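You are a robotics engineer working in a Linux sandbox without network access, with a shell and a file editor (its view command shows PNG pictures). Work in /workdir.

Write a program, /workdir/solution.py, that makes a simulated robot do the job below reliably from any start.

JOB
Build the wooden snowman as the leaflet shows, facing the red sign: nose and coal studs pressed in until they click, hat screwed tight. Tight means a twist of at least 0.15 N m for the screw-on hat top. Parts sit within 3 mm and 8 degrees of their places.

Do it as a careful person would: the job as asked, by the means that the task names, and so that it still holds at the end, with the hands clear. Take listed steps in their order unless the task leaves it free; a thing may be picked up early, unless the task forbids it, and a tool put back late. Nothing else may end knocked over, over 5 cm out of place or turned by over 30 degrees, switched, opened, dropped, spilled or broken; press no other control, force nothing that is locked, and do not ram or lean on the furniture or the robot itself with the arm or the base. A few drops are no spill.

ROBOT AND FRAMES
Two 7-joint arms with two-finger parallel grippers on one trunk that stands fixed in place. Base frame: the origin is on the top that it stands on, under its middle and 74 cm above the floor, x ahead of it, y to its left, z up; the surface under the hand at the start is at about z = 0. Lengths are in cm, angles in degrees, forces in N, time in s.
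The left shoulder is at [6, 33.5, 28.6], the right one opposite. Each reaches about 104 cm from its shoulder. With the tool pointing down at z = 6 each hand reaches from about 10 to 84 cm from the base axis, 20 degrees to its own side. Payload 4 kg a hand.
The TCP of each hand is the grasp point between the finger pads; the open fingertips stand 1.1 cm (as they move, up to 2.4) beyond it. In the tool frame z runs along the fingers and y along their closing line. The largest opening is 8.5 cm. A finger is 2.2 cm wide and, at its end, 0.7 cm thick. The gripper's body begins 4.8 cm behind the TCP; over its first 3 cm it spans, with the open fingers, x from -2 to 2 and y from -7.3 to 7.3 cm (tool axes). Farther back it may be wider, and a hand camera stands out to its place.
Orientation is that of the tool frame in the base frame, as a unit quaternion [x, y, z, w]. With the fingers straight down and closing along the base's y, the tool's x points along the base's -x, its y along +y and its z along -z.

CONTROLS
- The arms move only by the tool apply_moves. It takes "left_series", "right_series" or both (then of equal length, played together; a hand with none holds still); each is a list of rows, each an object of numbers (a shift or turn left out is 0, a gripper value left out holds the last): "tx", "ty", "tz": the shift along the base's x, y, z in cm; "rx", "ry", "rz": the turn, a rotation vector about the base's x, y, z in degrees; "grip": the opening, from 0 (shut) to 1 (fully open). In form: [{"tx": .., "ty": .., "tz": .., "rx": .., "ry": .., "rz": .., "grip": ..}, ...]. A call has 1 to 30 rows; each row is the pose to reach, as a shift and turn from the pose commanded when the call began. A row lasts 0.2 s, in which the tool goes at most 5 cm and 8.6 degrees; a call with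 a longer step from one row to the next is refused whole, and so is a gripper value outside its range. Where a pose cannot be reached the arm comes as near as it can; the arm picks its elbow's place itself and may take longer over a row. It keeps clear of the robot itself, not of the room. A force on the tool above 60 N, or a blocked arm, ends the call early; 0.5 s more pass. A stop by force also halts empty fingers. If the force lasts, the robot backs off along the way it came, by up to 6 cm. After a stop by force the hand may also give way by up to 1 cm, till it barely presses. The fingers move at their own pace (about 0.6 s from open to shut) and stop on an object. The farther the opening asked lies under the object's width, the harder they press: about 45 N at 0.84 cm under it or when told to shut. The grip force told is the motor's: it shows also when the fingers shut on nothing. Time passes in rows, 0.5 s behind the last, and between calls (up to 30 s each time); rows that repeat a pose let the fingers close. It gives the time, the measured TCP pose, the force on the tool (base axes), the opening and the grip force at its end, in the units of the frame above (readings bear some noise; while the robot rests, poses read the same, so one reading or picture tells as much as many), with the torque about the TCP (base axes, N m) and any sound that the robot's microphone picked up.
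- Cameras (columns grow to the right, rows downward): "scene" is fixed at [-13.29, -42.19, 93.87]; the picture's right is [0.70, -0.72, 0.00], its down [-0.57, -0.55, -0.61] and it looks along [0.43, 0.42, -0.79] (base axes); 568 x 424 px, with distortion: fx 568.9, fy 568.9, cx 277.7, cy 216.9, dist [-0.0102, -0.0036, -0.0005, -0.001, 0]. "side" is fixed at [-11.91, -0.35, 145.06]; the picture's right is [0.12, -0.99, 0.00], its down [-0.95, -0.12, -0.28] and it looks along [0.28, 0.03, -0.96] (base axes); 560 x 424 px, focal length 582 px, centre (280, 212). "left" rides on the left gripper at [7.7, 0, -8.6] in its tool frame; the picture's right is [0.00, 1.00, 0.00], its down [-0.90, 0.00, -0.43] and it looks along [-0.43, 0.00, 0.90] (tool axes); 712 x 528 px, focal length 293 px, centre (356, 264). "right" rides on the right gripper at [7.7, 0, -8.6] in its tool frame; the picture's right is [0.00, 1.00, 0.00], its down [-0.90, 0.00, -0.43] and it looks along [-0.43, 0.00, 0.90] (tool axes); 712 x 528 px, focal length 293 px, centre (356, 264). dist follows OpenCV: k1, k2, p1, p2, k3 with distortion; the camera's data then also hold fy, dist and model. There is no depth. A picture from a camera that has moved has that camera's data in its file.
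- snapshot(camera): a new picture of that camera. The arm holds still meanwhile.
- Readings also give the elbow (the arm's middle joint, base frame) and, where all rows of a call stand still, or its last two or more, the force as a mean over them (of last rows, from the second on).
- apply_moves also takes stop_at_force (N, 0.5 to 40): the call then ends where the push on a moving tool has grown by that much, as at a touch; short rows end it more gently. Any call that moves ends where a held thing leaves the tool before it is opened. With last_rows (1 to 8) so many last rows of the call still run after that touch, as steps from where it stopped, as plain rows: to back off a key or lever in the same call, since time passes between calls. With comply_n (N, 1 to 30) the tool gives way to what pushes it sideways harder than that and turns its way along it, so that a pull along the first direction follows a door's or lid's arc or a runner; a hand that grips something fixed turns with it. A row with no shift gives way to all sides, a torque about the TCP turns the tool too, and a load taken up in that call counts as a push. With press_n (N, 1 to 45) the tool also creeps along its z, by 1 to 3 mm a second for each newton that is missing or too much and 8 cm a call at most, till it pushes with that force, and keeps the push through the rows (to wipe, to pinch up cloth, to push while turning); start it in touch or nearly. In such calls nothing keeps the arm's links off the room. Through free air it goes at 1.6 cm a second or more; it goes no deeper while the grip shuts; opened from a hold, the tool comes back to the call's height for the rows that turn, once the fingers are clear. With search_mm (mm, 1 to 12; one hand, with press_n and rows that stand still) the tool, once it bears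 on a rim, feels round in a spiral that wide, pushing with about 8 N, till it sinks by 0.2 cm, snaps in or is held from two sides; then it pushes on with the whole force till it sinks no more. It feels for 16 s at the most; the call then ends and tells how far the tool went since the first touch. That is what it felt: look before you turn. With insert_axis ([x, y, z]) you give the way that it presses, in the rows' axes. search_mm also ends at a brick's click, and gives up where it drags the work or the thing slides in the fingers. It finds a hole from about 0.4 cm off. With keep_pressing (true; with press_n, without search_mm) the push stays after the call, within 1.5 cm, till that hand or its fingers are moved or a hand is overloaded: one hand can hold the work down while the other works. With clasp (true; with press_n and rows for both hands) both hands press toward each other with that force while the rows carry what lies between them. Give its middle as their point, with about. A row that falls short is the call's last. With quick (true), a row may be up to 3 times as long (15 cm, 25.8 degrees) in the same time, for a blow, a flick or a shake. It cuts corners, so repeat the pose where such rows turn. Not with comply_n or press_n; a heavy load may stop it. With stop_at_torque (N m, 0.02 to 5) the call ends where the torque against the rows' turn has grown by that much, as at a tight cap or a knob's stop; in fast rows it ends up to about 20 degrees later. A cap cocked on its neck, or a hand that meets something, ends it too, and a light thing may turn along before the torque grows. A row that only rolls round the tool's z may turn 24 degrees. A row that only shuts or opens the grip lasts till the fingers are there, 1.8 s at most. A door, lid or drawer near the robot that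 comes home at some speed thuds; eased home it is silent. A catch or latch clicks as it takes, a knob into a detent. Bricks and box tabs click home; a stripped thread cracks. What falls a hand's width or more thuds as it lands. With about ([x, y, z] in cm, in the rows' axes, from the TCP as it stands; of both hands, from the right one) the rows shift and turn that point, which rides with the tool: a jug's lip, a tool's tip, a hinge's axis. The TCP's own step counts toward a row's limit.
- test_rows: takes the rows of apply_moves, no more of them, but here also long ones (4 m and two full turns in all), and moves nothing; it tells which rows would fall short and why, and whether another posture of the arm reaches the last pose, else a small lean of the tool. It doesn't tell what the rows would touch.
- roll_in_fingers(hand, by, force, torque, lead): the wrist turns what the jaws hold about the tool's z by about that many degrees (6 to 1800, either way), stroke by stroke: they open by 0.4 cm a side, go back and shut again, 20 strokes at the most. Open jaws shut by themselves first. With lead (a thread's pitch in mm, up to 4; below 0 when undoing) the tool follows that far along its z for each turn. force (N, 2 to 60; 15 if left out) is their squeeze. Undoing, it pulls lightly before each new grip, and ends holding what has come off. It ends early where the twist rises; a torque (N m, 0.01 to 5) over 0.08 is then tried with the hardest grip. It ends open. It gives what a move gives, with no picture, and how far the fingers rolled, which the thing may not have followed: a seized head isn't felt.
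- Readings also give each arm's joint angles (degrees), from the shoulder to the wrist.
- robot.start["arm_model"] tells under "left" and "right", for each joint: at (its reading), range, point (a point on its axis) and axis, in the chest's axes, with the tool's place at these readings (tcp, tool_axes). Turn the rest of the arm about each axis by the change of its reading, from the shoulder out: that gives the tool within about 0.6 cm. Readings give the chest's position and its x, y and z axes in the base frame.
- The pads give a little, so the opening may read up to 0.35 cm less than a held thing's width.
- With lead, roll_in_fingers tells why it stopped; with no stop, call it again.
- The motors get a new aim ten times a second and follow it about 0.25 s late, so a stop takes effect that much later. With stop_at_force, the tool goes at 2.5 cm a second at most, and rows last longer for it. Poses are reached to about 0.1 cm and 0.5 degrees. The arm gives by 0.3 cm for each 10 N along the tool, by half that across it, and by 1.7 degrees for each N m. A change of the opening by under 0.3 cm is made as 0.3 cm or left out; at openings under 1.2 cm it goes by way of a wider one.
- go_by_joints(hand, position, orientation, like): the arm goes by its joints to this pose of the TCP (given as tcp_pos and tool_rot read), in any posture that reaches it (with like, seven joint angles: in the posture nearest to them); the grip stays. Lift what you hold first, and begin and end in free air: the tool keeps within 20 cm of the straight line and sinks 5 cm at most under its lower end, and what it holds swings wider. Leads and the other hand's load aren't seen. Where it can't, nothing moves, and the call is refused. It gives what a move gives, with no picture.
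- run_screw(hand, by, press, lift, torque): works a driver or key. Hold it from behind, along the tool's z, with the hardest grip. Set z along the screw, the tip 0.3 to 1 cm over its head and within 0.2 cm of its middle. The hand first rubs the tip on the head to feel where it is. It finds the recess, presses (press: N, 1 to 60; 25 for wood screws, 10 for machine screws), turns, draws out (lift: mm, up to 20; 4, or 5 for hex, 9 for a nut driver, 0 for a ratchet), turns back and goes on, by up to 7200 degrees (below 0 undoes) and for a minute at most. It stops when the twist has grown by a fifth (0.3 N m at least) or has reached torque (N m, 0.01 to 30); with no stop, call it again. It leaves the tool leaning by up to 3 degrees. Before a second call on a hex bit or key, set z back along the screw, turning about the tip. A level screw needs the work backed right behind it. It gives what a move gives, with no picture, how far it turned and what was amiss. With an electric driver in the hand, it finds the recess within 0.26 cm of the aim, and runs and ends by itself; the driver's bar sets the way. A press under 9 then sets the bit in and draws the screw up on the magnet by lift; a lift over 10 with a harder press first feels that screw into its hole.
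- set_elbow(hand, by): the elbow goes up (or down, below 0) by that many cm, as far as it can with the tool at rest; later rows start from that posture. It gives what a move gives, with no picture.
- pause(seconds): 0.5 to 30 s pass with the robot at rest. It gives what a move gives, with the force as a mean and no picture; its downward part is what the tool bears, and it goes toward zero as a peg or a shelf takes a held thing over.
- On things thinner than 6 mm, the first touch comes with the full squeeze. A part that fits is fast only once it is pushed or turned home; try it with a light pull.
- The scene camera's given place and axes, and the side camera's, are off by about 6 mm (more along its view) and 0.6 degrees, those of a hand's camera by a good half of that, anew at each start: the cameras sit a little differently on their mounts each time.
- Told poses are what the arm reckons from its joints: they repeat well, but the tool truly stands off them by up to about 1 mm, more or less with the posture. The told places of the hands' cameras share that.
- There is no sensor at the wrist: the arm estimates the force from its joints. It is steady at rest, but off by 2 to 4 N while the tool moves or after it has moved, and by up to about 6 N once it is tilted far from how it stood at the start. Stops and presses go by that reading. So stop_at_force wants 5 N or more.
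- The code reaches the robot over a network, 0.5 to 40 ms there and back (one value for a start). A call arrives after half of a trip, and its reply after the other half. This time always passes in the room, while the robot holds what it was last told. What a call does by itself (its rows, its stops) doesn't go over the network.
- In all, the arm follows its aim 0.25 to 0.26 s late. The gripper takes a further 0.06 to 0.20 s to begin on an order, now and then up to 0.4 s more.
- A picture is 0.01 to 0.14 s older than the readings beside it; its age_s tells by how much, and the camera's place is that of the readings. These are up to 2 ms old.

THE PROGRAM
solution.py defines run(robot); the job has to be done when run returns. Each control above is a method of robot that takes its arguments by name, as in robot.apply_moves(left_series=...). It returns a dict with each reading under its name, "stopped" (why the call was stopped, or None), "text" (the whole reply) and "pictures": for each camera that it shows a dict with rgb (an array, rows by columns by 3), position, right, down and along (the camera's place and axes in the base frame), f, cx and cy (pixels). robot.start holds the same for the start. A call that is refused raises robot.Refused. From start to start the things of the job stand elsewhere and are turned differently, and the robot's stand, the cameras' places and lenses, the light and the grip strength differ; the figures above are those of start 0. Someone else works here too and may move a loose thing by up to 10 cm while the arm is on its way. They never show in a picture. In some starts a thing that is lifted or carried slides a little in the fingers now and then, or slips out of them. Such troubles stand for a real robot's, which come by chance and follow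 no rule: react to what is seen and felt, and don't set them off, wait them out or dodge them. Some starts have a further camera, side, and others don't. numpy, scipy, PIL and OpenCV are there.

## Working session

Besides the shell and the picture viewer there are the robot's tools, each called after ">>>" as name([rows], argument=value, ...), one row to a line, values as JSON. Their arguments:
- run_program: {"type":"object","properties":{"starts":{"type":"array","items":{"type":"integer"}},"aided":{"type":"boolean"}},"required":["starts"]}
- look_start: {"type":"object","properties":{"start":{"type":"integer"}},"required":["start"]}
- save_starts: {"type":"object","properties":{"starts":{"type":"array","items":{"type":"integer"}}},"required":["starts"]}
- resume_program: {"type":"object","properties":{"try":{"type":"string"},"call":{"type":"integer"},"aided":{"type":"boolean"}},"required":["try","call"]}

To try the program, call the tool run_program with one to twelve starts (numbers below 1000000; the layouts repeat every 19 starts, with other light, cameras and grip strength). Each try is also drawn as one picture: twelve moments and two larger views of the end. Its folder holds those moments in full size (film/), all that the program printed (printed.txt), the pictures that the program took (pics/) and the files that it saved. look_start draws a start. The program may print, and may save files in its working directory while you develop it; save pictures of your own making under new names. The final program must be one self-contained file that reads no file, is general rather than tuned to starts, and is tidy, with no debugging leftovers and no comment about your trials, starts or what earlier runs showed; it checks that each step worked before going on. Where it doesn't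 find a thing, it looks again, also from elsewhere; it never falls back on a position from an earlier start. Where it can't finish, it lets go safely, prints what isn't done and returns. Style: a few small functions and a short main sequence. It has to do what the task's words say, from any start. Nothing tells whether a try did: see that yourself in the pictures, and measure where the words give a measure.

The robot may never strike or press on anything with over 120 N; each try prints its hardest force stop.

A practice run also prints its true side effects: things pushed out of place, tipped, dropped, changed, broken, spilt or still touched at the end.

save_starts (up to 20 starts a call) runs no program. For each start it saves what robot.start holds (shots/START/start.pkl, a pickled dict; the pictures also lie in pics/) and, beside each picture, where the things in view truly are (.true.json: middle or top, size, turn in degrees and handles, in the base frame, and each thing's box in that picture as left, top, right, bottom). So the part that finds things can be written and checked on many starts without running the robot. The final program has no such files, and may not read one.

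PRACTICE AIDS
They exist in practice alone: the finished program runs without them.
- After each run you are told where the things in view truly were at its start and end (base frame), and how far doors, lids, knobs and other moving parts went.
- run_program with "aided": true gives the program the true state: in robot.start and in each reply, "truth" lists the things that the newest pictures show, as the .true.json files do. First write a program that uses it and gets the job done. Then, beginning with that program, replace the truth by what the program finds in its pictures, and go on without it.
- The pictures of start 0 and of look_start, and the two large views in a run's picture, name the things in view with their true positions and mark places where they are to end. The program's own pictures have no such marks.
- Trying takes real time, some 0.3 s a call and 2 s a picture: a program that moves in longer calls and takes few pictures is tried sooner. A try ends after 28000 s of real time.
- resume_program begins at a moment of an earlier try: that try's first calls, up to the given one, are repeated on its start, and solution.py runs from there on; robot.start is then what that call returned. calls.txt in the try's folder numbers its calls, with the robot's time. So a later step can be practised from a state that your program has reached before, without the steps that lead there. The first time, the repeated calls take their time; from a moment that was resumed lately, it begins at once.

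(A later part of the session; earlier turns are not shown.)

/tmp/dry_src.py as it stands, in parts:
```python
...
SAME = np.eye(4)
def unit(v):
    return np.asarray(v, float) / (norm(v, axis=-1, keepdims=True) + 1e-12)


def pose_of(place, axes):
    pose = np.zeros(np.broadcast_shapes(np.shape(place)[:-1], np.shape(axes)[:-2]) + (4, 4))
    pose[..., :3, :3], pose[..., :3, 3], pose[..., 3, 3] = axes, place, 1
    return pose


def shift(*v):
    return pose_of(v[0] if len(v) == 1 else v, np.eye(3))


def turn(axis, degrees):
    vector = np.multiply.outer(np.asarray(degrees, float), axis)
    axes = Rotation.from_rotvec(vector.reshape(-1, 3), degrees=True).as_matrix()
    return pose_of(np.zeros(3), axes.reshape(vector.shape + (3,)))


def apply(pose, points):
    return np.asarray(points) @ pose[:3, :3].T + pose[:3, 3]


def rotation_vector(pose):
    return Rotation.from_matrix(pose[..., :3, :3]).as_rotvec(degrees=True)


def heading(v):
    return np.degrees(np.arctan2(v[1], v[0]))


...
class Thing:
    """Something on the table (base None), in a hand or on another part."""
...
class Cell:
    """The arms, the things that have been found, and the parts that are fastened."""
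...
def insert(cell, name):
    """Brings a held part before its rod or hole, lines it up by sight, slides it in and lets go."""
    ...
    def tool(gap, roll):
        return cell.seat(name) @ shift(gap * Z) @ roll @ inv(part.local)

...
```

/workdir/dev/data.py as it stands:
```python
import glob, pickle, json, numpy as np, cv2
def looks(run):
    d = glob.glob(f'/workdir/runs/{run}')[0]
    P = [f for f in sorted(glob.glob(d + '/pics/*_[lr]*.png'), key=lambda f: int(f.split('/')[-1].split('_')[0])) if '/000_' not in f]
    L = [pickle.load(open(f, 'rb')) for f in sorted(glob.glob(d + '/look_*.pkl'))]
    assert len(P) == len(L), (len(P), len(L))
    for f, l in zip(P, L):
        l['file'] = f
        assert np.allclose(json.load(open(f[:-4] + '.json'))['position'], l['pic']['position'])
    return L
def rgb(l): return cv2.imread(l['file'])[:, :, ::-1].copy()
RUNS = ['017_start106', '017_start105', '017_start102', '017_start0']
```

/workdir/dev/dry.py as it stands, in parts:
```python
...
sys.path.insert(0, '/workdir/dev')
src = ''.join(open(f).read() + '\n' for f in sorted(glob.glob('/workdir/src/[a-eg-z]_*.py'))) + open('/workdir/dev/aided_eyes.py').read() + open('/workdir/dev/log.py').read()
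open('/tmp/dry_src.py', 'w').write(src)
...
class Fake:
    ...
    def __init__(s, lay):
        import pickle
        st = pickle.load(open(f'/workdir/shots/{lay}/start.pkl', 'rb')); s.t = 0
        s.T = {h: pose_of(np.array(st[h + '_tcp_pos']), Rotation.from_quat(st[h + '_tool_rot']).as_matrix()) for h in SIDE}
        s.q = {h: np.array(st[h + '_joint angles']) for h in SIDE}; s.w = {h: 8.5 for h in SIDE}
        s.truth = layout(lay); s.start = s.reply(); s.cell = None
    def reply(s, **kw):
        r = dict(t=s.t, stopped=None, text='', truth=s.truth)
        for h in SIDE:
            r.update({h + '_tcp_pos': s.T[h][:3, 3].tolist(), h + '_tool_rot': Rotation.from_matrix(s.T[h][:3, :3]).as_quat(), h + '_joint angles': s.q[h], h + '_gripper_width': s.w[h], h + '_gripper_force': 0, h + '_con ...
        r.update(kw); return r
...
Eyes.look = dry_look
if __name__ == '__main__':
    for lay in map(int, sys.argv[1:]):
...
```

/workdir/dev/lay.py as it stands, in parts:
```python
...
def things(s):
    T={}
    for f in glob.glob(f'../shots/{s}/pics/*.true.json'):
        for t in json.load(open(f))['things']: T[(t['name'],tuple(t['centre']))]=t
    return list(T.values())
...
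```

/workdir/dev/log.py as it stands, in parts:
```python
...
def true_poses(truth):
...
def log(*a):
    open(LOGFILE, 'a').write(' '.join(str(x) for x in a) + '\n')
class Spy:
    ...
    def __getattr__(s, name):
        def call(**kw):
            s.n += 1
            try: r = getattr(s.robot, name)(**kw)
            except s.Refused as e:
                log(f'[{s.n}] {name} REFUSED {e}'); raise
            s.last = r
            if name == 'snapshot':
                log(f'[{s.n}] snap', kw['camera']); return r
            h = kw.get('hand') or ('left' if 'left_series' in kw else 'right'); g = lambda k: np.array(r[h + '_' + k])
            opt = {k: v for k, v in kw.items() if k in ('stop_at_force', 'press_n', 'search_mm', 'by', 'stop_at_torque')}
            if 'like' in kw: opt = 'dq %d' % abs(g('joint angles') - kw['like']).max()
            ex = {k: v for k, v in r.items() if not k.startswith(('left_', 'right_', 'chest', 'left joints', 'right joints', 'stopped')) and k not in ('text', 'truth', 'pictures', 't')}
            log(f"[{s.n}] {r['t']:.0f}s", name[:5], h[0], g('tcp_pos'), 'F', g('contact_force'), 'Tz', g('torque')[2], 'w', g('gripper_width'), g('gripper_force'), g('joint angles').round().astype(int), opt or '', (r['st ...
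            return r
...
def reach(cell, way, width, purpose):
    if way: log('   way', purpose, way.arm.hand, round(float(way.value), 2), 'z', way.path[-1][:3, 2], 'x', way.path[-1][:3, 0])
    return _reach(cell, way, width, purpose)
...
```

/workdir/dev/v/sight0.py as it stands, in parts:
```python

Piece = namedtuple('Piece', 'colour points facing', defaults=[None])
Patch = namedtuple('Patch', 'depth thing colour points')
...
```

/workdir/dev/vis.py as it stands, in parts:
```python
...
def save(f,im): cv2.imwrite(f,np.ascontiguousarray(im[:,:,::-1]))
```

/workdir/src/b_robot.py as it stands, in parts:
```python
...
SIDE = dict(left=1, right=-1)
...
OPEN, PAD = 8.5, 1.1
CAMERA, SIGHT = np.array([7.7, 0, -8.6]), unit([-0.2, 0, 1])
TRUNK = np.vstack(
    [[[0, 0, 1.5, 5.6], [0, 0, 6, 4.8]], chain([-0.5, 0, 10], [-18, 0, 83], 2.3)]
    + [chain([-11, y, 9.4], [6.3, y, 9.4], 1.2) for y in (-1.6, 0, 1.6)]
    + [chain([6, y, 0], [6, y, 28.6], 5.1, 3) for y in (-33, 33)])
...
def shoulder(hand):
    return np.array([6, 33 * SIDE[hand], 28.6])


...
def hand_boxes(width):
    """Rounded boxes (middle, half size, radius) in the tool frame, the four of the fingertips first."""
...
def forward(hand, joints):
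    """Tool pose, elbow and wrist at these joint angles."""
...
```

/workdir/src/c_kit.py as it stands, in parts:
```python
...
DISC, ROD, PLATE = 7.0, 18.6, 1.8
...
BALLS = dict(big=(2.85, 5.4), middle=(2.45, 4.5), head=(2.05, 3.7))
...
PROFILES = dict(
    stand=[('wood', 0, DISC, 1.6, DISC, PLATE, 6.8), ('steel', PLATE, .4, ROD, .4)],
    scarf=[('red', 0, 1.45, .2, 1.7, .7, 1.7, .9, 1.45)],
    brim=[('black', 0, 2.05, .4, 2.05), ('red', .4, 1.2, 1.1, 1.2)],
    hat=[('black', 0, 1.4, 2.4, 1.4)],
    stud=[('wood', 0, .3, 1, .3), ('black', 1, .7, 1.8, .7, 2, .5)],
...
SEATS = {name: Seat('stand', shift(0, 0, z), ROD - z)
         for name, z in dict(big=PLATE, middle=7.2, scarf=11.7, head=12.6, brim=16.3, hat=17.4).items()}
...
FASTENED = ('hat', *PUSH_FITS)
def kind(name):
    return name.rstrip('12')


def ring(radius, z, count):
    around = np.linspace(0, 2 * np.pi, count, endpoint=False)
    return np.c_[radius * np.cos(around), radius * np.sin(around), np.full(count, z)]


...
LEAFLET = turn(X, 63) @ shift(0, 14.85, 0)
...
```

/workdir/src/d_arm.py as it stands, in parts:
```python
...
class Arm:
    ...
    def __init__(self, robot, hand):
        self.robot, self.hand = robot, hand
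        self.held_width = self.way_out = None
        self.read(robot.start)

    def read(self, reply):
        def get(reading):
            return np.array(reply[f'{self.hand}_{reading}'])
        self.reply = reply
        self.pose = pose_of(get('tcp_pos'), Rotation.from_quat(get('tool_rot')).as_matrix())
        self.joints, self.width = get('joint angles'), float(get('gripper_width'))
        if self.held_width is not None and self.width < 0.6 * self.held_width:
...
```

View /workdir/dev/m.png

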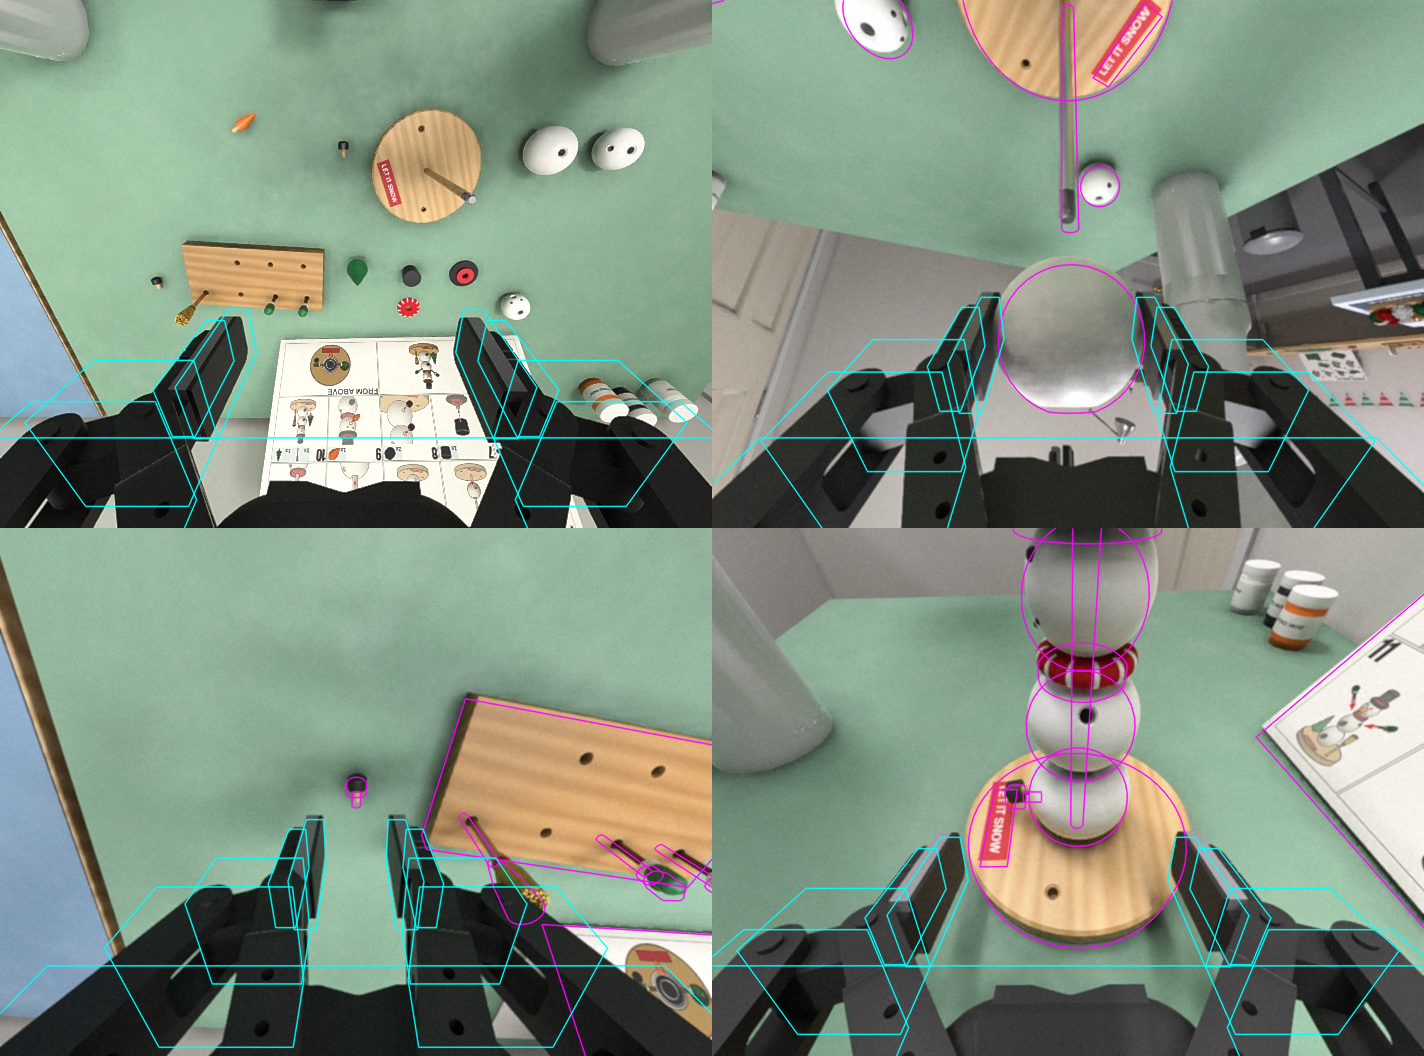

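```bash
cd /workdir && python - <<'E'
import re
s=open('src/d_arm.py').read()
s=s.replace("""        self.held_width = self.way_out = None
        self.read(robot.start)

    def read(self, reply):
        def get(reading):
            return np.array(reply[f'{self.hand}_{reading}'])
        self.reply = reply
        self.pose = pose_of(get('tcp_pos'), Rotation.from_quat(get('tool_rot')).as_matrix())
""","""        self.held_width = self.way_out = self.base = None
        self.bias = self.local = SAME
        self.read(robot.start)

    @property
    def pose(self):
        return self.bias @ self.reading @ self.local

    def read(self, reply):
        def get(reading):
            return np.array(reply[f'{self.hand}_{reading}'])
        self.reply = reply
        self.reading = pose_of(get('tcp_pos'), Rotation.from_quat(get('tool_rot')).as_matrix())
""")
open('src/d_arm.py','w').write(s)
E
cat > src/f_1look.py <<'E'

# ---------------------------------------------------------------- how things look

Piece = namedtuple('Piece', 'colour points facing', defaults=[None])
Patch = namedtuple('Patch', 'thing piece pixels')
MOUNT = shift(CAMERA) @ turn(Y, -25.5) @ turn(Z, 90)
BEAD = unit(np.vstack([ring(np.cos(up), np.sin(up), 8) for up in np.linspace(-1.3, 1.3, 5)]))

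# Each colour against the table's: mean and spread of log(red / green), log(blue / green) and log(green).
COLOURS = dict(
    table=((0, 0, -.1), (.05, .04, .3)),
    white=((.17, .12, .1), (.06, .07, .4)),
    black=((.08, .08, -1.2), (.09, .1, .4)),
    red=((1.1, .15, -1), (.3, .15, .35)),
    orange=((.8, -.5, -.3), (.15, .3, .35)),
    wood=((.42, -.25, -.1), (.08, .12, .35)),
    brown=((.4, -.1, -.9), (.12, .12, .3)),
    straw=((.35, -.6, -.4), (.1, .25, .4)),
    fir=((-.35, -.2, -.7), (.2, .12, .35)),
    steel=((.12, .05, -.3), (.1, .1, .4)))


def block(*sides):
    return np.array(np.meshgrid(*sides), float).reshape(3, -1).T


def turned(colour, *profile):
    return Piece(colour, np.vstack([ring(r, z, int(20 + 5 * r)) for z, r in np.reshape(profile, (-1, 2))]))


def spot(pose, radius):
    return Piece('black', apply(pose, ring(radius, 0, 16)), pose[:3, 2])


SHAPES = {name: [turned(*piece) for piece in pieces] for name, pieces in PROFILES.items()}
SHAPES.update(board=[Piece('wood', block((-10.5, 10.5), (-5.2, 5.2), (0, PLATE)))],
              leaflet=[Piece('white', apply(LEAFLET, block((-21, 21), (-14.85, 14.85), 0)))])
SHAPES['stand'] += [Piece('red', block((4.2, 5.8), (-3, 3), PLATE), Z)]


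def balanced(rgb, table):
    """The picture in shares of the table's colour, and that colour; the old one where little table shows."""
    red, green, blue = rgb[::4, ::4].transpose(2, 0, 1) + 1.0
    cloth = rgb[::4, ::4][(abs(red / green - 0.8) < 0.11) & (abs(blue / green - 0.84) < 0.1) & (green > 70)]
    if len(cloth) > 1000 or table is None:
        table = np.median(cloth[cloth[:, 1] >= np.median(cloth[:, 1])], axis=0)
    return cv2.GaussianBlur((rgb / table).astype(np.float32), (0, 0), 0.6), table


def tones(image):
    red, green, blue = np.moveaxis(np.log(image + 0.08), -1, 0)
    return np.stack([red - green, blue - green, green], -1)


def likeness(image):
    """For each colour, how surely each pixel has it."""
    tone = tones(image)
    odds = {name: (1 + (((tone - mean) / spread) ** 2).sum(-1) / 6) ** -4.5 / np.prod(spread)
            for name, (mean, spread) in COLOURS.items()}
    total = sum(odds[name] for name in odds if name != 'steel') + 0.05
    return {name: np.minimum(odds[name] / total, 1).astype(np.float32) for name in odds}


def sample(image, pixels):
    """An image's values at places given as (column, row)."""
    flat = np.reshape(pixels, (-1, 2)).astype(np.float32)
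    rows = np.resize(flat, (len(flat) // 512 + 1, 512, 2))
    values = cv2.remap(image, rows, None, cv2.INTER_LINEAR if image.dtype == np.float32 else cv2.INTER_NEAREST)
    return values.reshape(-1, *image.shape[2:])[:len(flat)].reshape(np.shape(pixels)[:-1] + image.shape[2:])


def sunk(cell, thing):
    """The height on a thing's axis up to which its peg or rod is hidden in other things."""
    if thing.name == 'stand':
        tops = [part.local[2, 3] + PROFILES[name][-1][-2] for name, part in cell.things.items()
                if part.base is thing and not SEATS[name].pose[:2, 3].any()]
        return max(tops, default=0)
    if isinstance(thing.base, Thing) and SEATS[thing.name].pose[:2, 3].any():
        return SEATS[thing.name].depth - (inv(SEATS[thing.name].pose) @ thing.local)[2, 3]
    on_board = thing.base is None and kind(thing.name) in ('twig', 'broom') and thing.pose[2, 2] > 0.9
    return PLATE - thing.pose[2, 3] if on_board else 0


class Picture:
    """What a hand's camera saw, and where the robot's limbs were then."""

    def __init__(self, cell, arm, lens):
        arm.read(cell.robot.snapshot(camera=arm.hand))
        shot = arm.reply['pictures'][arm.hand]
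        self.arm, self.lens, self.joints = arm, lens, arm.joints
        self.tool = pose_of(shot['position'], np.transpose([shot['right'], shot['down'], shot['along']])) @ inv(MOUNT)
        self.focus, self.centre = shot['f'], np.array([shot['cx'], shot['cy']]) - 0.5
        self.image, lens.table = balanced(shot['rgb'], lens.table)
        self.like = likeness(self.image)
        arm.bias = shift(self.tool[:3, 3] - arm.reading[:3, 3])
        self.limbs = [sphere[:3] + sphere[3] * BEAD for sphere in TRUNK]
        for each in cell.arms:
            _, elbow, wrist = forward(each.hand, each.joints)
            self.limbs += [apply(each.pose, box[:3] + block(*[(-half, half) for half in box[3:6] + box[6]]))
                           for box in hand_boxes(each.width)[:9 if each is arm else None]]
            self.limbs += [place + 5.5 * BEAD for place in np.linspace(shoulder(each.hand), elbow, 8)]
            self.limbs += [place + 5.5 * BEAD for place in np.linspace(elbow, wrist, 6)]

    @property
    def camera(self):
        return self.tool @ self.arm.local @ self.lens.local

    def project(self, points):
        """Pixels and depths."""
        local = apply(inv(self.camera), points)
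        return local[..., :2] / np.maximum(local[..., 2:], 0.3) * self.focus + self.centre, local[..., 2]

    def draw(self, cell):
        """The things' pieces and the limbs from back to front, and which of them each pixel shows, from 1 on."""
        eye = self.camera[:3, 3]
        layers = [(norm(points.mean(0) - eye), None, Piece('limb', points)) for points in self.limbs]
        for thing in cell.things.values():
            pose, floor = thing.pose, sunk(cell, thing)
            for colour, points, facing in SHAPES[kind(thing.name)]:
                if floor and colour != 'red' and points[:, 2].max() > floor > points[:, 2].min() and len(layers):
                    points = np.c_[points[:, :2], np.maximum(points[:, 2], floor)]
                elif colour == 'steel' and floor >= ROD:
                    continue
                points = apply(pose, points)
                if facing is None:
                    far = norm(points.mean(0) - eye) + 100 * (np.ptp(points[:, :2], axis=0).max() > 12)
                    layers.append((far, thing, Piece(colour, points)))
                elif unit(eye - points.mean(0)) @ pose[:3, :3] @ facing > 0.35:
                    ground = next(layer[0] for layer in layers if layer[1] is thing)
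                    layers.append((ground - 0.001, thing, Piece(colour, points, facing)))
        patches, shown = [None], np.ones(self.image.shape[:2], np.int16) * -1
        shown[:] = 0
        for _, thing, piece in sorted(layers, key=lambda layer: -layer[0]):
            pixels, depths = self.project(piece.points)
            if depths.max() > 2 and (pixels.max(0) > 0).all() and (pixels.min(0) < 2 * self.centre).all():
                outline = cv2.convexHull(np.clip(pixels, -9000, 9000).round().astype(np.int32))
                cv2.fillConvexPoly(shown, outline, len(patches))
                if thing is None:
                    cv2.polylines(shown, [outline], True, len(patches), 5)
                patches.append(Patch(thing, piece, pixels))
        return patches, shown

    def rim(self, patches, shown, index):
        """Points on a piece's outline that are in plain view, with their pixels and outward directions."""
        patch = patches[index]
        loop = cv2.convexHull(patch.pixels.astype(np.float32), returnPoints=False)[:, 0]
        loop = np.r_[loop, loop[0]]
        sides = np.diff(patch.pixels[loop], axis=0)
        gone = np.r_[0, np.cumsum(norm(sides, axis=1))]
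        at = np.linspace(0, gone[-1], int(np.clip(gone[-1] / 3, 10, 150)) + 2)[1:-1]
        points = np.transpose([np.interp(at, gone, column) for column in patch.piece.points[loop].T])
        out = unit(sides[np.clip(np.searchsorted(gone, at) - 1, 0, len(sides) - 1)] @ [[0, -1], [1, 0]])
        pixels, depths = self.project(points)
        inner, outer = sample(shown, pixels - 1.5 * out), sample(shown, pixels + 2.5 * out)
        alike = np.array([bool(other) and other.piece.colour == patch.piece.colour or bool(other) and other.thing is None
                          for other in patches])
        clear = (inner == index) & (outer < index) & ~alike[outer] & (depths > 4)
        clear &= (abs(pixels - self.centre) < self.centre - 5).all(1)
        return points[clear], pixels[clear], out[clear]

    def edges(self, colour, pixels, out, reach):
        """How far out from each pixel that colour ends, within a reach, and how plain the edge is."""
        steps = np.arange(-reach.max() - 3, reach.max() + 3.1, 0.5)
        line = pixels[:, None] + steps[:, None] * out[:, None]
        image, like = np.sqrt(sample(self.image, line) + 0.05), sample(self.like[colour], line)
        slope = norm(image[:, 7:-5] - image[:, 5:-7], axis=-1)
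        ends = (like[:, :-12] + like[:, 2:-10] - like[:, 10:-2] - like[:, 12:]) / 2
        steps = steps[6:-6]
        peak = np.pad((slope[:, 1:-1] >= slope[:, :-2]) & (slope[:, 1:-1] >= slope[:, 2:]), ((0, 0), (1, 1)))
        plain = peak * np.minimum(slope / 0.12, 1) * np.clip(ends + 0.1, 0, 1)
        best = np.argmax(plain * np.exp(-(steps / reach[:, None]) ** 2) * (1 + slope), axis=1)
        before, top, after = (slope[np.arange(len(best)), np.clip(best + i, 0, len(steps) - 1)] for i in (-1, 0, 1))
        nudge = np.clip((after - before) / (4 * top - 2 * before - 2 * after + 1e-6), -1, 1)
        return steps[best] + 0.5 * nudge, plain[np.arange(len(best)), best]
E
cat > src/f_3eyes.py <<'E'

# ---------------------------------------------------------------- keeping track of things

def point_motion(pose, points):
    """How points that ride on a pose move with its six small shifts and turns."""
    axes = pose[:3, :3].T
    swing = np.radians(np.cross(axes, points[:, None] - pose[:3, 3]))
    return np.concatenate([np.broadcast_to(axes, swing.shape), swing], 1)


def nudged(pose, change):
    return pose @ pose_of(change[:3], Rotation.from_rotvec(change[3:], degrees=True).as_matrix())


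class Eyes:
    """A Kalman filter over the poses of all things, the cameras' mounts and the arms' errors, fed by outlines."""

    def __init__(self, cell):
        self.cell, self.pictures, self.fits = cell, [], {}
        self.lenses = {arm: Thing(arm.hand, arm, MOUNT) for arm in cell.arms}
        keys = [*cell.arms, *SIDE, 'leaflet', 'board', 'stand', *SEATS]
        self.slots = {key: slice(6 * i, 6 * i + 6) for i, key in enumerate(keys)}
        self.doubt = np.zeros((6 * len(keys), 6 * len(keys)))
        for lens in self.lenses.values():
            lens.table, lens.joints = None, np.full(7, 999)
            self.loosen(lens, lens.pose, (.3, .3, .45, .35, .35, .35))

    def slot(self, node):
        return self.slots[getattr(node, 'name', node)]

    def loosen(self, node, frame, spread):
        """Admits that a pose may be off by so many cm and degrees along and about a frame's axes."""
        own = inv(node.pose) @ frame
        spread = np.c_[point_motion(own, np.zeros((1, 3)))[0], np.r_[np.zeros((3, 3)), own[:3, :3].T]].T * spread
        self.doubt[self.slot(node), self.slot(node)] += spread @ spread.T

    def reset(self, node):
        self.doubt[self.slot(node)] = self.doubt[:, self.slot(node)] = 0

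    def shifts(self, picture, thing, points, out):
        """How far each point moves outward in the picture with each of the unknowns."""
        camera, rows = picture.camera, np.zeros((len(points), len(self.doubt)))
        local = apply(inv(camera), points)
        across = np.c_[out, -(out * local[:, :2]).sum(1) / local[:, 2]] * picture.focus / local[:, 2:]
        links = [(picture.lens, camera, -1), (picture.arm, picture.tool @ picture.arm.local, -1)]
        while thing is not None:
            links.append((thing, thing.pose, 1))
            thing = thing.base
        for node, pose, sign in links:
            rows[:, self.slot(node)] += sign * np.einsum('nkj,nj->nk', point_motion(pose, points), across @ camera[:3, :3].T)
        return rows

    def refine(self, picture, names=None):
        """Fits the known things' outlines to a picture's edges, and notes how well each thing fits."""
        arm, lens = picture.arm, picture.lens
        if abs(picture.joints - lens.joints).max() > 12:
            self.reset(arm)
            arm.local, lens.joints = SAME, picture.joints
            self.loosen(arm, arm.pose, (.05, .05, .05, .08, .08, .08))
        nodes = [*self.cell.arms, *self.lenses.values(), *self.cell.things.values()]
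        change, size = np.zeros(len(self.doubt)), len(self.doubt)
        for share in (1, .7, .4, .2, .1):
            patches, shown = picture.draw(self.cell)
            weight, pull, self.fits = np.zeros((size, size)), np.zeros(size), {}
            for index, (thing, piece, _) in enumerate(patches[1:], 1):
                if thing is None or thing.name not in (names or self.cell.things):
                    continue
                points, pixels, out = picture.rim(patches, shown, index)
                if len(points) < 4:
                    continue
                rows = self.shifts(picture, thing, points, out)
                unsure = np.sqrt(((rows @ self.doubt) * rows).sum(1).clip(0)) * share
                gaps, plain = picture.edges(piece.colour, pixels, out, np.clip(2.5 * unsure, 2, 16))
                trust = plain * (plain > 0.2) / (1 + (gaps / (0.7 + unsure)) ** 2) ** 2
                self.fits.setdefault(thing.name, []).append((piece, gaps, plain, out))
                rough = 0.25 + ROUGH.get(kind(thing.name), 0.02) * picture.focus / norm(points[0] - picture.camera[:3, 3])
                slack = np.c_[out * rough * 0.7, np.full(len(out), rough)]
                full = np.c_[rows, gaps + rows @ change, slack] * np.sqrt(trust)[:, None] / 0.6
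                full = full.T @ full
                full = full[:-3, :-3] - full[:-3, -3:] @ np.linalg.solve(full[-3:, -3:] + np.eye(3), full[-3:, :-3])
                weight, pull = weight + full[:-1, :-1], pull + full[:-1, -1]
            doubt = np.linalg.solve(np.eye(size) + self.doubt @ weight, self.doubt)
            for node in nodes:
                node.local = nudged(node.local, (doubt @ pull - change)[self.slot(node)])
            change = doubt @ pull
        self.doubt = (doubt + doubt.T) / 2
ROUGH = dict(leaflet=.4, board=.05, broom=.08, twig=.06, scarf=.05, tree=.05)
E
sed -i 's/CAMERA, SIGHT = np.array(\[7.7, 0, -8.6\])/CAMERA, SIGHT = np.array([7.685, 0, -8.607])/' src/b_robot.py
cat > dev/replay.py <<'E'
import sys, time; sys.path.insert(0,'/workdir/dev')
from data import *; import vis
src=''.join(open(f).read()+'\n' for f in sorted(glob.glob('/workdir/src/[a-f]_*.py')))
open('/tmp/v_src.py','w').write(src); exec(compile(src,'/tmp/v_src.py','exec'))
exec(open('/workdir/dev/log.py').read().split('LOGFILE')[0])
MIDDLE = dict(stud=1, nose=1.8, twig=3.05, broom=4.4, tree=3.55, hat=1.2, brim=.55, scarf=.45, big=2.7, middle=2.25, head=1.85, stand=9.3, board=.9)
class Tape:
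    def __init__(s,run): s.L=looks(run); s.i=0; s.start=s.reply(s.L[0])
    def reply(s,l):
        r={}; h=l['hand']; o='left' if h=='right' else 'right'
        for hand,T,q,w in((h,l['tool'],l['joints'],l['width']),(o,forward(o,l['other'][0])[0],*l['other'])):
            r.update({hand+'_tcp_pos':T[:3,3],hand+'_tool_rot':Rotation.from_matrix(T[:3,:3]).as_quat(),hand+'_joint angles':q,hand+'_gripper_width':w})
        r['pictures']={h:dict(l['pic'],rgb=rgb(l))}; return r
    def snapshot(s,camera): return s.reply(s.L[s.i])
def overlay(cell,pic,zoom=2,box=None):
    im=cv2.resize((pic.image*pic.lens.table).clip(0,255).astype(np.uint8),None,fx=zoom,fy=zoom,interpolation=cv2.INTER_CUBIC)
    patches,shown=pic.draw(cell)
    for k,p in enumerate(patches[1:],1):
        if p.thing is None: continue
        P,px,out=pic.rim(patches,shown,k)
        for q in px: cv2.circle(im,tuple((((q+.5)*zoom-.5)*16).round().astype(int).tolist()),12,(255,0,255),-1,cv2.LINE_AA,4)
    if box: im=im[box[1]*zoom:box[3]*zoom,box[0]*zoom:box[2]*zoom]
    return im
def set_thing(cell,n,base,local):
    e=cell.eyes; t=cell.things.setdefault(n,Thing(n,base,local)); t.base,t.local=base,local; e.reset(t); k=kind(n)
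    if base is None:
        y=4 if k in('stand','board','leaflet',*BALLS) or abs(local[2,2])<.9 else 0
        e.loosen(t,shift(t.pose[:3,3]),(.3,.3,.01,0,0,y))
    elif base in cell.arms:
        e.loosen(t,base.pose@shift(0,0,1.5),(.15,.02,.15,.5,2,.5))
        if k in BALLS: e.loosen(t,t.pose,(0,0,0,0,0,3))
    else: e.loosen(t,t.pose,(.02,.02,.2 if k in('hat','stud','nose','tree','twig','broom') else .02,0,0,4*(k in BALLS)))
    if base not in(None,*cell.arms) and SEATS[n].pose[:2,3].any(): e.loosen(t,t.pose@shift(0,0,.7),(0,0,0,4,4,0))
def replay(run,each=None,first=6,last=999):
    tape=Tape(run); cell=Cell(tape); e=cell.eyes; arms={a.hand:a for a in cell.arms}; prev={}
    for i,l in enumerate(tape.L[:last]):
        tape.i=i; B=l['before'] or tape.L[first]['before']; arm=arms[l['hand']]
        for a in cell.arms: a.read(tape.reply(l))
        pic=Picture(cell,arm,e.lenses[arm])
        for n in list(cell.things):
            if n not in B: del cell.things[n]; prev.pop(n)
        for n in sorted(B,key=lambda n:['stand',*SEATS,'board','leaflet'].index(n)):
            b,pose=B[n]
            if n not in prev or prev[n][0]!=b or b is None and norm(prev[n][1][:3,3]-pose[:3,3])>1:
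                base=arms.get(b) or cell.things.get(b)
                if b in arms: local=inv(l['tool'])@pose
                elif b: local=inv(B[b][1])@pose
                else: local=pose
                set_thing(cell,n,base,local)
            elif b in('stand','big','middle','head') and n in FASTENED and norm((inv(B[b][1])@pose)[:3,3]-(inv(pB[b][1])@prev[n][1])[:3,3])>.1: set_thing(cell,n,cell.things[b],inv(B[b][1])@pose)
            prev[n]=(b,pose)
        pB=B
        if 'stand' in cell.things and any(b=='stand' or b in arms for b,_ in B.values()):
            st=cell.things['stand']; e.loosen(st,st.pose,(.15,.15,0,0,0,2))
            if abs(heading((inv(st.pose)@B['stand'][1])[:,0]))>10: set_thing(cell,'stand',None,B['stand'][1])
            for n in BALLS:
                if n in B and B[n][0]=='stand': e.loosen(cell.things[n],cell.things[n].pose,(0,0,0,0,0,2))
        t0=time.time(); e.refine(pic)
        err={}
        for n,T,tr in true_poses(l['truth']):
            for m,t in cell.things.items():
                if kind(m)==n and n in MIDDLE and m in e.fits:
                    d=apply(t.pose,MIDDLE[n]*Z)-tr['centre']
                    if norm(d)<2: err[m]=(d,(heading(t.pose[:,0])-heading(T[:,0])+180)%360-180)
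        if each: each(i,l,cell,pic,err)
    return cell
def report(i,l,cell,pic,err):
    e=cell.eyes; m=inv(MOUNT)@pic.lens.local; s=e.slot(pic.lens)
    print(i,l['hand'][0],m[:3,3],rotation_vector(m),np.sqrt(np.diag(e.doubt)[s])[[0,2,3]],'arm',pic.arm.local[:3,3],*[f"{n}{'*'*(cell.things[n].base in cell.arms)}{d}"+(f'{y:.0f}' if n in('stand',*BALLS) else '') for n,(d,y) in err.items() if norm(d)>.13 or cell.things[n].base in cell.arms])
if __name__=='__main__':
    show=list(map(int,sys.argv[2:])); ims=[]
    def each(i,l,cell,pic,err):
        report(i,l,cell,pic,err)
        if i in show: ims.append(overlay(cell,pic,2,(106,0,606,440)))
    t=time.time(); replay(sys.argv[1],each,last=max(show)+1 if show else 999); print(time.time()-t)
    if ims: vis.save('/workdir/dev/m.png',np.vstack([np.hstack(ims[i:i+2]) for i in range(0,len(ims),2)]))
E
export OMP_NUM_THREADS=1; python dev/replay.py 017_start106 2 12 44 49 | cut -c1-220
```

```text
0 l [ 0.28 -0.09  0.36] [ 0.05 -0.17 -0.2 ] [0.17 0.16 0.14] arm [0.   0.01 0.01] stand[-0.04 -0.13  0.  ]0 scarf[-0.13 -0.01 -0.05] brim[ 0.1  -0.1  -0.05]
1 l [ 0.2  -0.11  0.31] [ 0.09  0.01 -0.26] [0.08 0.09 0.1 ] arm [0.   0.01 0.02] stand[-0.05 -0.15  0.  ]0 scarf[-0.15  0.03 -0.05]
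2 l [ 0.24 -0.11  0.34] [ 0.08 -0.02 -0.28] [0.07 0.07 0.08] arm [-0.02  0.02  0.01] stand[-0.03 -0.15  0.  ]0 head[-0.08 -0.1  -0.05]-1 scarf[-0.16  0.   -0.05] brim[ 0.08 -0.1  -0.05] broom[-0.13  0.14 -0.  ]
3 r [ 0.03  0.2  -0.17] [-0.44 -0.06  0.12] [0.13 0.15 0.19] arm [-0.  0. -0.] stand[-0.03 -0.15  0.01]0 scarf[-0.14 -0.01 -0.05] broom[-0.14  0.08 -0.  ]
4 r [-0.03  0.36  0.24] [-0.15  0.3   0.07] [0.07 0.08 0.12] arm [-0.01  0.02  0.03] scarf[-0.14  0.03 -0.05]
5 r [-0.03  0.34  0.29] [-0.17  0.26  0.07] [0.06 0.06 0.09] arm [-0.01 -0.02  0.04] scarf[-0.16  0.03 -0.05] nose[ 0.12 -0.04  0.  ] stud1[0.05 0.12 0.  ]
6 l [ 0.26 -0.1   0.35] [ 0.07 -0.05 -0.32] [0.04 0.04 0.07] arm [-0.   -0.03 -0.05] head[-0.1  -0.1  -0.05]-2 scarf[-0.17  0.01 -0.05]
7 l [ 0.3  -0.09  0.33] [ 0.08 -0.07 -0.31] [0.04 0.04 0.06] arm [-0.01  0.08 -0.03] stand[-0.01 -0.14  0.01]0 scarf[-0.17 -0.01 -0.05] nose[ 0.11 -0.09  0.  ]
8 l [ 0.3  -0.1   0.34] [ 0.09 -0.1  -0.31] [0.03 0.03 0.06] arm [ 0.04 -0.02  0.03] stand[-0.02 -0.14  0.01]0 middle[-0.08 -0.12 -0.05]-1
9 l [ 0.29 -0.11  0.34] [ 0.09 -0.1  -0.32] [0.03 0.03 0.05] arm [ 0.02 -0.03  0.02] middle[-0.07 -0.13 -0.05]-0 head[-0.12 -0.12 -0.05]-2 scarf[-0.19 -0.01 -0.05]
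10 r [-0.1   0.35  0.33] [-0.13  0.26  0.11] [0.04 0.04 0.07] arm [-0.   -0.09  0.03] middle[-0.06 -0.12 -0.05]-0 head[-0.11 -0.12 -0.05]-2
11 r [-0.05  0.31  0.34] [-0.14  0.26  0.13] [0.04 0.03 0.07] arm [0.05 0.09 0.03]
12 r [-0.02  0.28  0.34] [-0.15  0.26  0.15] [0.03 0.03 0.06] arm [0.1  0.09 0.05] big*[ 0.13 -0.23 -0.1 ]-0 head[-0.08 -0.09 -0.05]-1
13 r [-0.03  0.27  0.35] [-0.16  0.26  0.15] [0.03 0.03 0.06] arm [0.12 0.08 0.07] big*[ 0.07 -0.24 -0.15]0 head[-0.09 -0.1  -0.05]-1
14 r [-0.04  0.23  0.37] [-0.21  0.28  0.15] [0.03 0.03 0.06] arm [0.   0.01 0.06] stand[ 0.15 -0.07  0.03]-2 big*[ 0.13 -0.09 -0.1 ]-1 head[-0.09 -0.11 -0.05]-1
15 r [-0.04  0.22  0.34] [-0.22  0.26  0.15] [0.02 0.03 0.05] arm [ 0.1  -0.03 -0.07] stand[-0.19 -0.1   0.03]-0 big[-0.2  -0.1   0.03]-1 head[-0.08 -0.11 -0.05]-1 scarf[-0.17  0.   -0.05]
16 l [ 0.3  -0.12  0.35] [ 0.12 -0.1  -0.28] [0.03 0.03 0.05] arm [ 0.07 -0.04  0.  ] stand[-0.29  0.04  0.03]-0 big[-0.3   0.04  0.03]-1 head[-0.09 -0.1  -0.05]-1
17 l [ 0.3  -0.11  0.35] [ 0.11 -0.09 -0.28] [0.03 0.03 0.05] arm [-0.07  0.03 -0.02] stand[-0.1   0.18  0.03]-0 big[-0.11  0.18  0.03]-1 scarf[-0.18  0.02 -0.06]
18 l [ 0.29 -0.11  0.35] [ 0.1  -0.09 -0.28] [0.02 0.03 0.04] arm [ 0.01 -0.   -0.01] stand[-0.08 -0.13  0.03]-0 big[-0.08 -0.12  0.02]-1 middle*[-0.08 -0.09 -0.18]-0 scarf[-0.18  0.02 -0.05] twig1[-0.06  0.11 -0.06] bro
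19 l [ 0.29 -0.11  0.35] [ 0.1  -0.09 -0.28] [0.02 0.03 0.04] arm [ 0.02  0.01 -0.01] stand[-0.09 -0.17  0.03]-0 big[-0.08 -0.15  0.02]0 middle*[-0.07 -0.1  -0.11]0 scarf[-0.18  0.02 -0.05] twig2[-0.08  0.09 -0.05] twig1
20 l [ 0.27 -0.11  0.35] [ 0.1  -0.08 -0.27] [0.02 0.02 0.04] arm [-0.02 -0.   -0.03] middle*[-0.06 -0.12 -0.09]0 scarf[-0.18  0.02 -0.05] twig2[-0.09  0.09 -0.06] twig1[-0.06  0.11 -0.06] broom[-0.14  0.16 -0.  ]
21 r [-0.04  0.22  0.34] [-0.22  0.28  0.13] [0.02 0.03 0.05] arm [ 0.11 -0.03 -0.08] stand[-0.18 -0.08  0.03]-0 big[-0.16 -0.06  0.02]1 middle[-0.18 -0.07 -0.01]1 head[-0.1  -0.1  -0.05]-1 scarf[-0.18  0.02 -0.05] twig2
22 r [-0.05  0.24  0.34] [-0.22  0.28  0.13] [0.02 0.02 0.05] arm [-0.06 -0.06 -0.04] scarf[-0.17  0.02 -0.06]
23 r [-0.05  0.24  0.35] [-0.24  0.29  0.13] [0.02 0.02 0.05] arm [-0.09  0.01  0.06] scarf*[ 0.14  0.03 -0.09]
24 r [-0.06  0.24  0.36] [-0.24  0.3   0.13] [0.02 0.02 0.05] arm [-0.1   0.01  0.09] scarf*[ 0.14  0.06 -0.13]
25 r [-0.06  0.25  0.38] [-0.24  0.3   0.14] [0.02 0.02 0.05] arm [-0.1   0.01  0.09] scarf*[ 0.15  0.1  -0.09]
26 r [-0.06  0.25  0.39] [-0.26  0.3   0.14] [0.02 0.02 0.04] arm [-0.06  0.    0.05] nose[ 0.13  0.   -0.  ]
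27 r [-0.06  0.24  0.39] [-0.25  0.31  0.14] [0.02 0.02 0.04] arm [ 0.06 -0.01  0.01] middle[ 0.06  0.12 -0.01]3
28 l [ 0.27 -0.11  0.34] [ 0.09 -0.06 -0.29] [0.02 0.02 0.04] arm [-0.01 -0.04  0.01]
29 l [ 0.26 -0.11  0.34] [ 0.08 -0.05 -0.3 ] [0.02 0.02 0.04] arm [0.   0.04 0.01] head*[-0.08  0.04 -0.09]0 twig2[-0.06  0.12 -0.06] twig1[-0.03  0.15 -0.06] nose[ 0.14  0.   -0.  ]
30 l [ 0.26 -0.12  0.34] [ 0.08 -0.06 -0.3 ] [0.02 0.02 0.04] arm [0.01 0.02 0.02] head*[-0.11 -0.04 -0.04]1 twig2[-0.06  0.12 -0.06] twig1[-0.03  0.15 -0.06] nose[ 0.14  0.   -0.  ]
31 l [ 0.27 -0.12  0.35] [ 0.07 -0.06 -0.3 ] [0.02 0.02 0.04] arm [-0.   -0.01  0.02] head*[-0.11 -0.04 -0.06]0 nose[ 0.14  0.01 -0.  ]
32 l [ 0.26 -0.11  0.35] [ 0.08 -0.06 -0.3 ] [0.02 0.02 0.03] arm [-0.03  0.02  0.02] stand[-0.13 -0.06  0.04]0 head[-0.22 -0.07 -0.01]-1 scarf[-0.13 -0.05 -0.02] twig2[-0.06  0.13 -0.06]
33 l [ 0.26 -0.1   0.35] [ 0.08 -0.08 -0.3 ] [0.02 0.02 0.03] arm [-0.11 -0.1  -0.05] twig2[-0.07  0.1  -0.06] twig1[-0.04  0.12 -0.06]
34 l [ 0.26 -0.09  0.35] [ 0.09 -0.08 -0.31] [0.01 0.02 0.03] arm [ 0.02 -0.02  0.03] stand[-0.03 -0.18  0.05]-1 big[-0.01 -0.19  0.02]-2 middle[-0.   -0.17 -0.01]6 head[-0.11 -0.19 -0.01]0 scarf[-0.03 -0.18 -0.01] brim*
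35 l [ 0.26 -0.09  0.35] [ 0.1  -0.08 -0.3 ] [0.01 0.02 0.03] arm [ 0.01 -0.01  0.05] stand[-0.06 -0.21  0.05]-1 big[-0.04 -0.21  0.02]-1 middle[-0.03 -0.19 -0.01]6 head[-0.14 -0.22 -0.01]0 scarf[-0.06 -0.2  -0.02] brim*
36 l [ 0.26 -0.09  0.36] [ 0.1  -0.07 -0.3 ] [0.01 0.02 0.03] arm [ 0.01 -0.    0.07] big[-0.1  -0.11  0.03]0 middle[-0.09 -0.19 -0.01]8 head[-0.09 -0.12 -0.01]2 scarf[-0.12 -0.21 -0.01] brim*[ 0.   -0.11 -0.18]
37 l [ 0.26 -0.09  0.36] [ 0.11 -0.07 -0.3 ] [0.01 0.02 0.03] arm [-0.   -0.    0.08] stand[ 0.02 -0.23  0.05]-0 big[ 0.04 -0.13  0.03]-0 middle[-0.05 -0.21 -0.01]8 head[-0.05 -0.24  0.09]2 scarf[-0.08 -0.23  0.08] brim[
38 l [ 0.25 -0.09  0.36] [ 0.11 -0.07 -0.3 ] [0.01 0.02 0.03] arm [-0.01 -0.06 -0.03] stand[ 0.03 -0.17  0.05]-1 twig2[-0.07  0.11 -0.06]
39 l [ 0.25 -0.08  0.36] [ 0.12 -0.06 -0.3 ] [0.01 0.02 0.03] arm [-0.02  0.01  0.02] head[-0.08 -0.1   0.09]3 scarf[-0.1  -0.09  0.09] brim[-0.09 -0.1   0.1 ] twig2[-0.07  0.11 -0.06] hat*[-0.08 -0.08 -0.25]
40 l [ 0.25 -0.08  0.36] [ 0.12 -0.06 -0.29] [0.01 0.02 0.03] arm [-0.02  0.01  0.02] head[-0.05 -0.08  0.09]3 scarf[-0.08 -0.08  0.09] brim[-0.06 -0.08  0.1 ] twig2[-0.08  0.11 -0.06] hat*[-0.09 -0.12 -0.26]
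41 l [ 0.24 -0.08  0.36] [ 0.12 -0.06 -0.29] [0.01 0.02 0.03] arm [-0.02  0.01  0.02] head[-0.09 -0.03  0.09]3 twig2[-0.08  0.11 -0.06] hat*[-0.08 -0.09 -0.17]
42 l [ 0.24 -0.08  0.37] [ 0.13 -0.06 -0.29] [0.01 0.02 0.03] arm [ 0.01 -0.01  0.01] stand[ 0.09 -0.12  0.05]3 middle[ 0.02 -0.1   0.1 ]13 head[ 0.02 -0.12  0.09]5 scarf[-0.   -0.12  0.09] brim[ 0.01 -0.12  0.1 ] hat[ 0
43 l [ 0.24 -0.08  0.37] [ 0.13 -0.06 -0.29] [0.01 0.02 0.03] arm [0.   0.   0.02] middle[ 0.03 -0.13  0.1 ]14 scarf[ 0.01 -0.14  0.09]
44 r [-0.06  0.25  0.37] [-0.25  0.32  0.14] [0.02 0.02 0.04] arm [ 0.01  0.06 -0.09] twig2[-0.07  0.1  -0.06] twig1[-0.04  0.12 -0.06] broom[-0.11  0.16 -0.  ] stud1[0.   0.19 0.  ]
45 r [-0.06  0.25  0.37] [-0.25  0.32  0.14] [0.02 0.02 0.04] arm [-0.01 -0.01 -0.01] stand[-0.13  0.16  0.05]5 big[-0.11  0.15  0.03]5 stud1*[0.03 0.19 0.03]
46 r [-0.06  0.25  0.37] [-0.25  0.32  0.14] [0.02 0.02 0.04] arm [-0.01 -0.01 -0.01] stand[-0.12  0.21  0.05]0 big[-0.1   0.19  0.03]0 stud1*[ 0.06  0.24 -0.09]
47 r [-0.06  0.25  0.38] [-0.25  0.32  0.14] [0.02 0.02 0.04] arm [-0.01 -0.04  0.02] stand[-0.11  0.11  0.06]0 stud1*[ 0.13  0.19 -0.09]
48 r [-0.06  0.25  0.38] [-0.25  0.32  0.14] [0.02 0.02 0.04] arm [-0.01 -0.04  0.02] stand[-0.14  0.17  0.06]0 big[-0.13  0.15  0.03]3 stud1[-0.22  0.02  0.11]
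49 r [-0.07  0.25  0.38] [-0.27  0.33  0.12] [0.02 0.02 0.04] arm [-0.01 -0.02  0.  ] stand[0.1  0.17 0.05]0 big[0.12 0.16 0.03]4 middle[0.03 0.19 0.1 ]11 head[0.04 0.16 0.08]6 scarf[0.11 0.17 0.08] stud1[ 0.09 -0.02  0.
21.08729124069214
```

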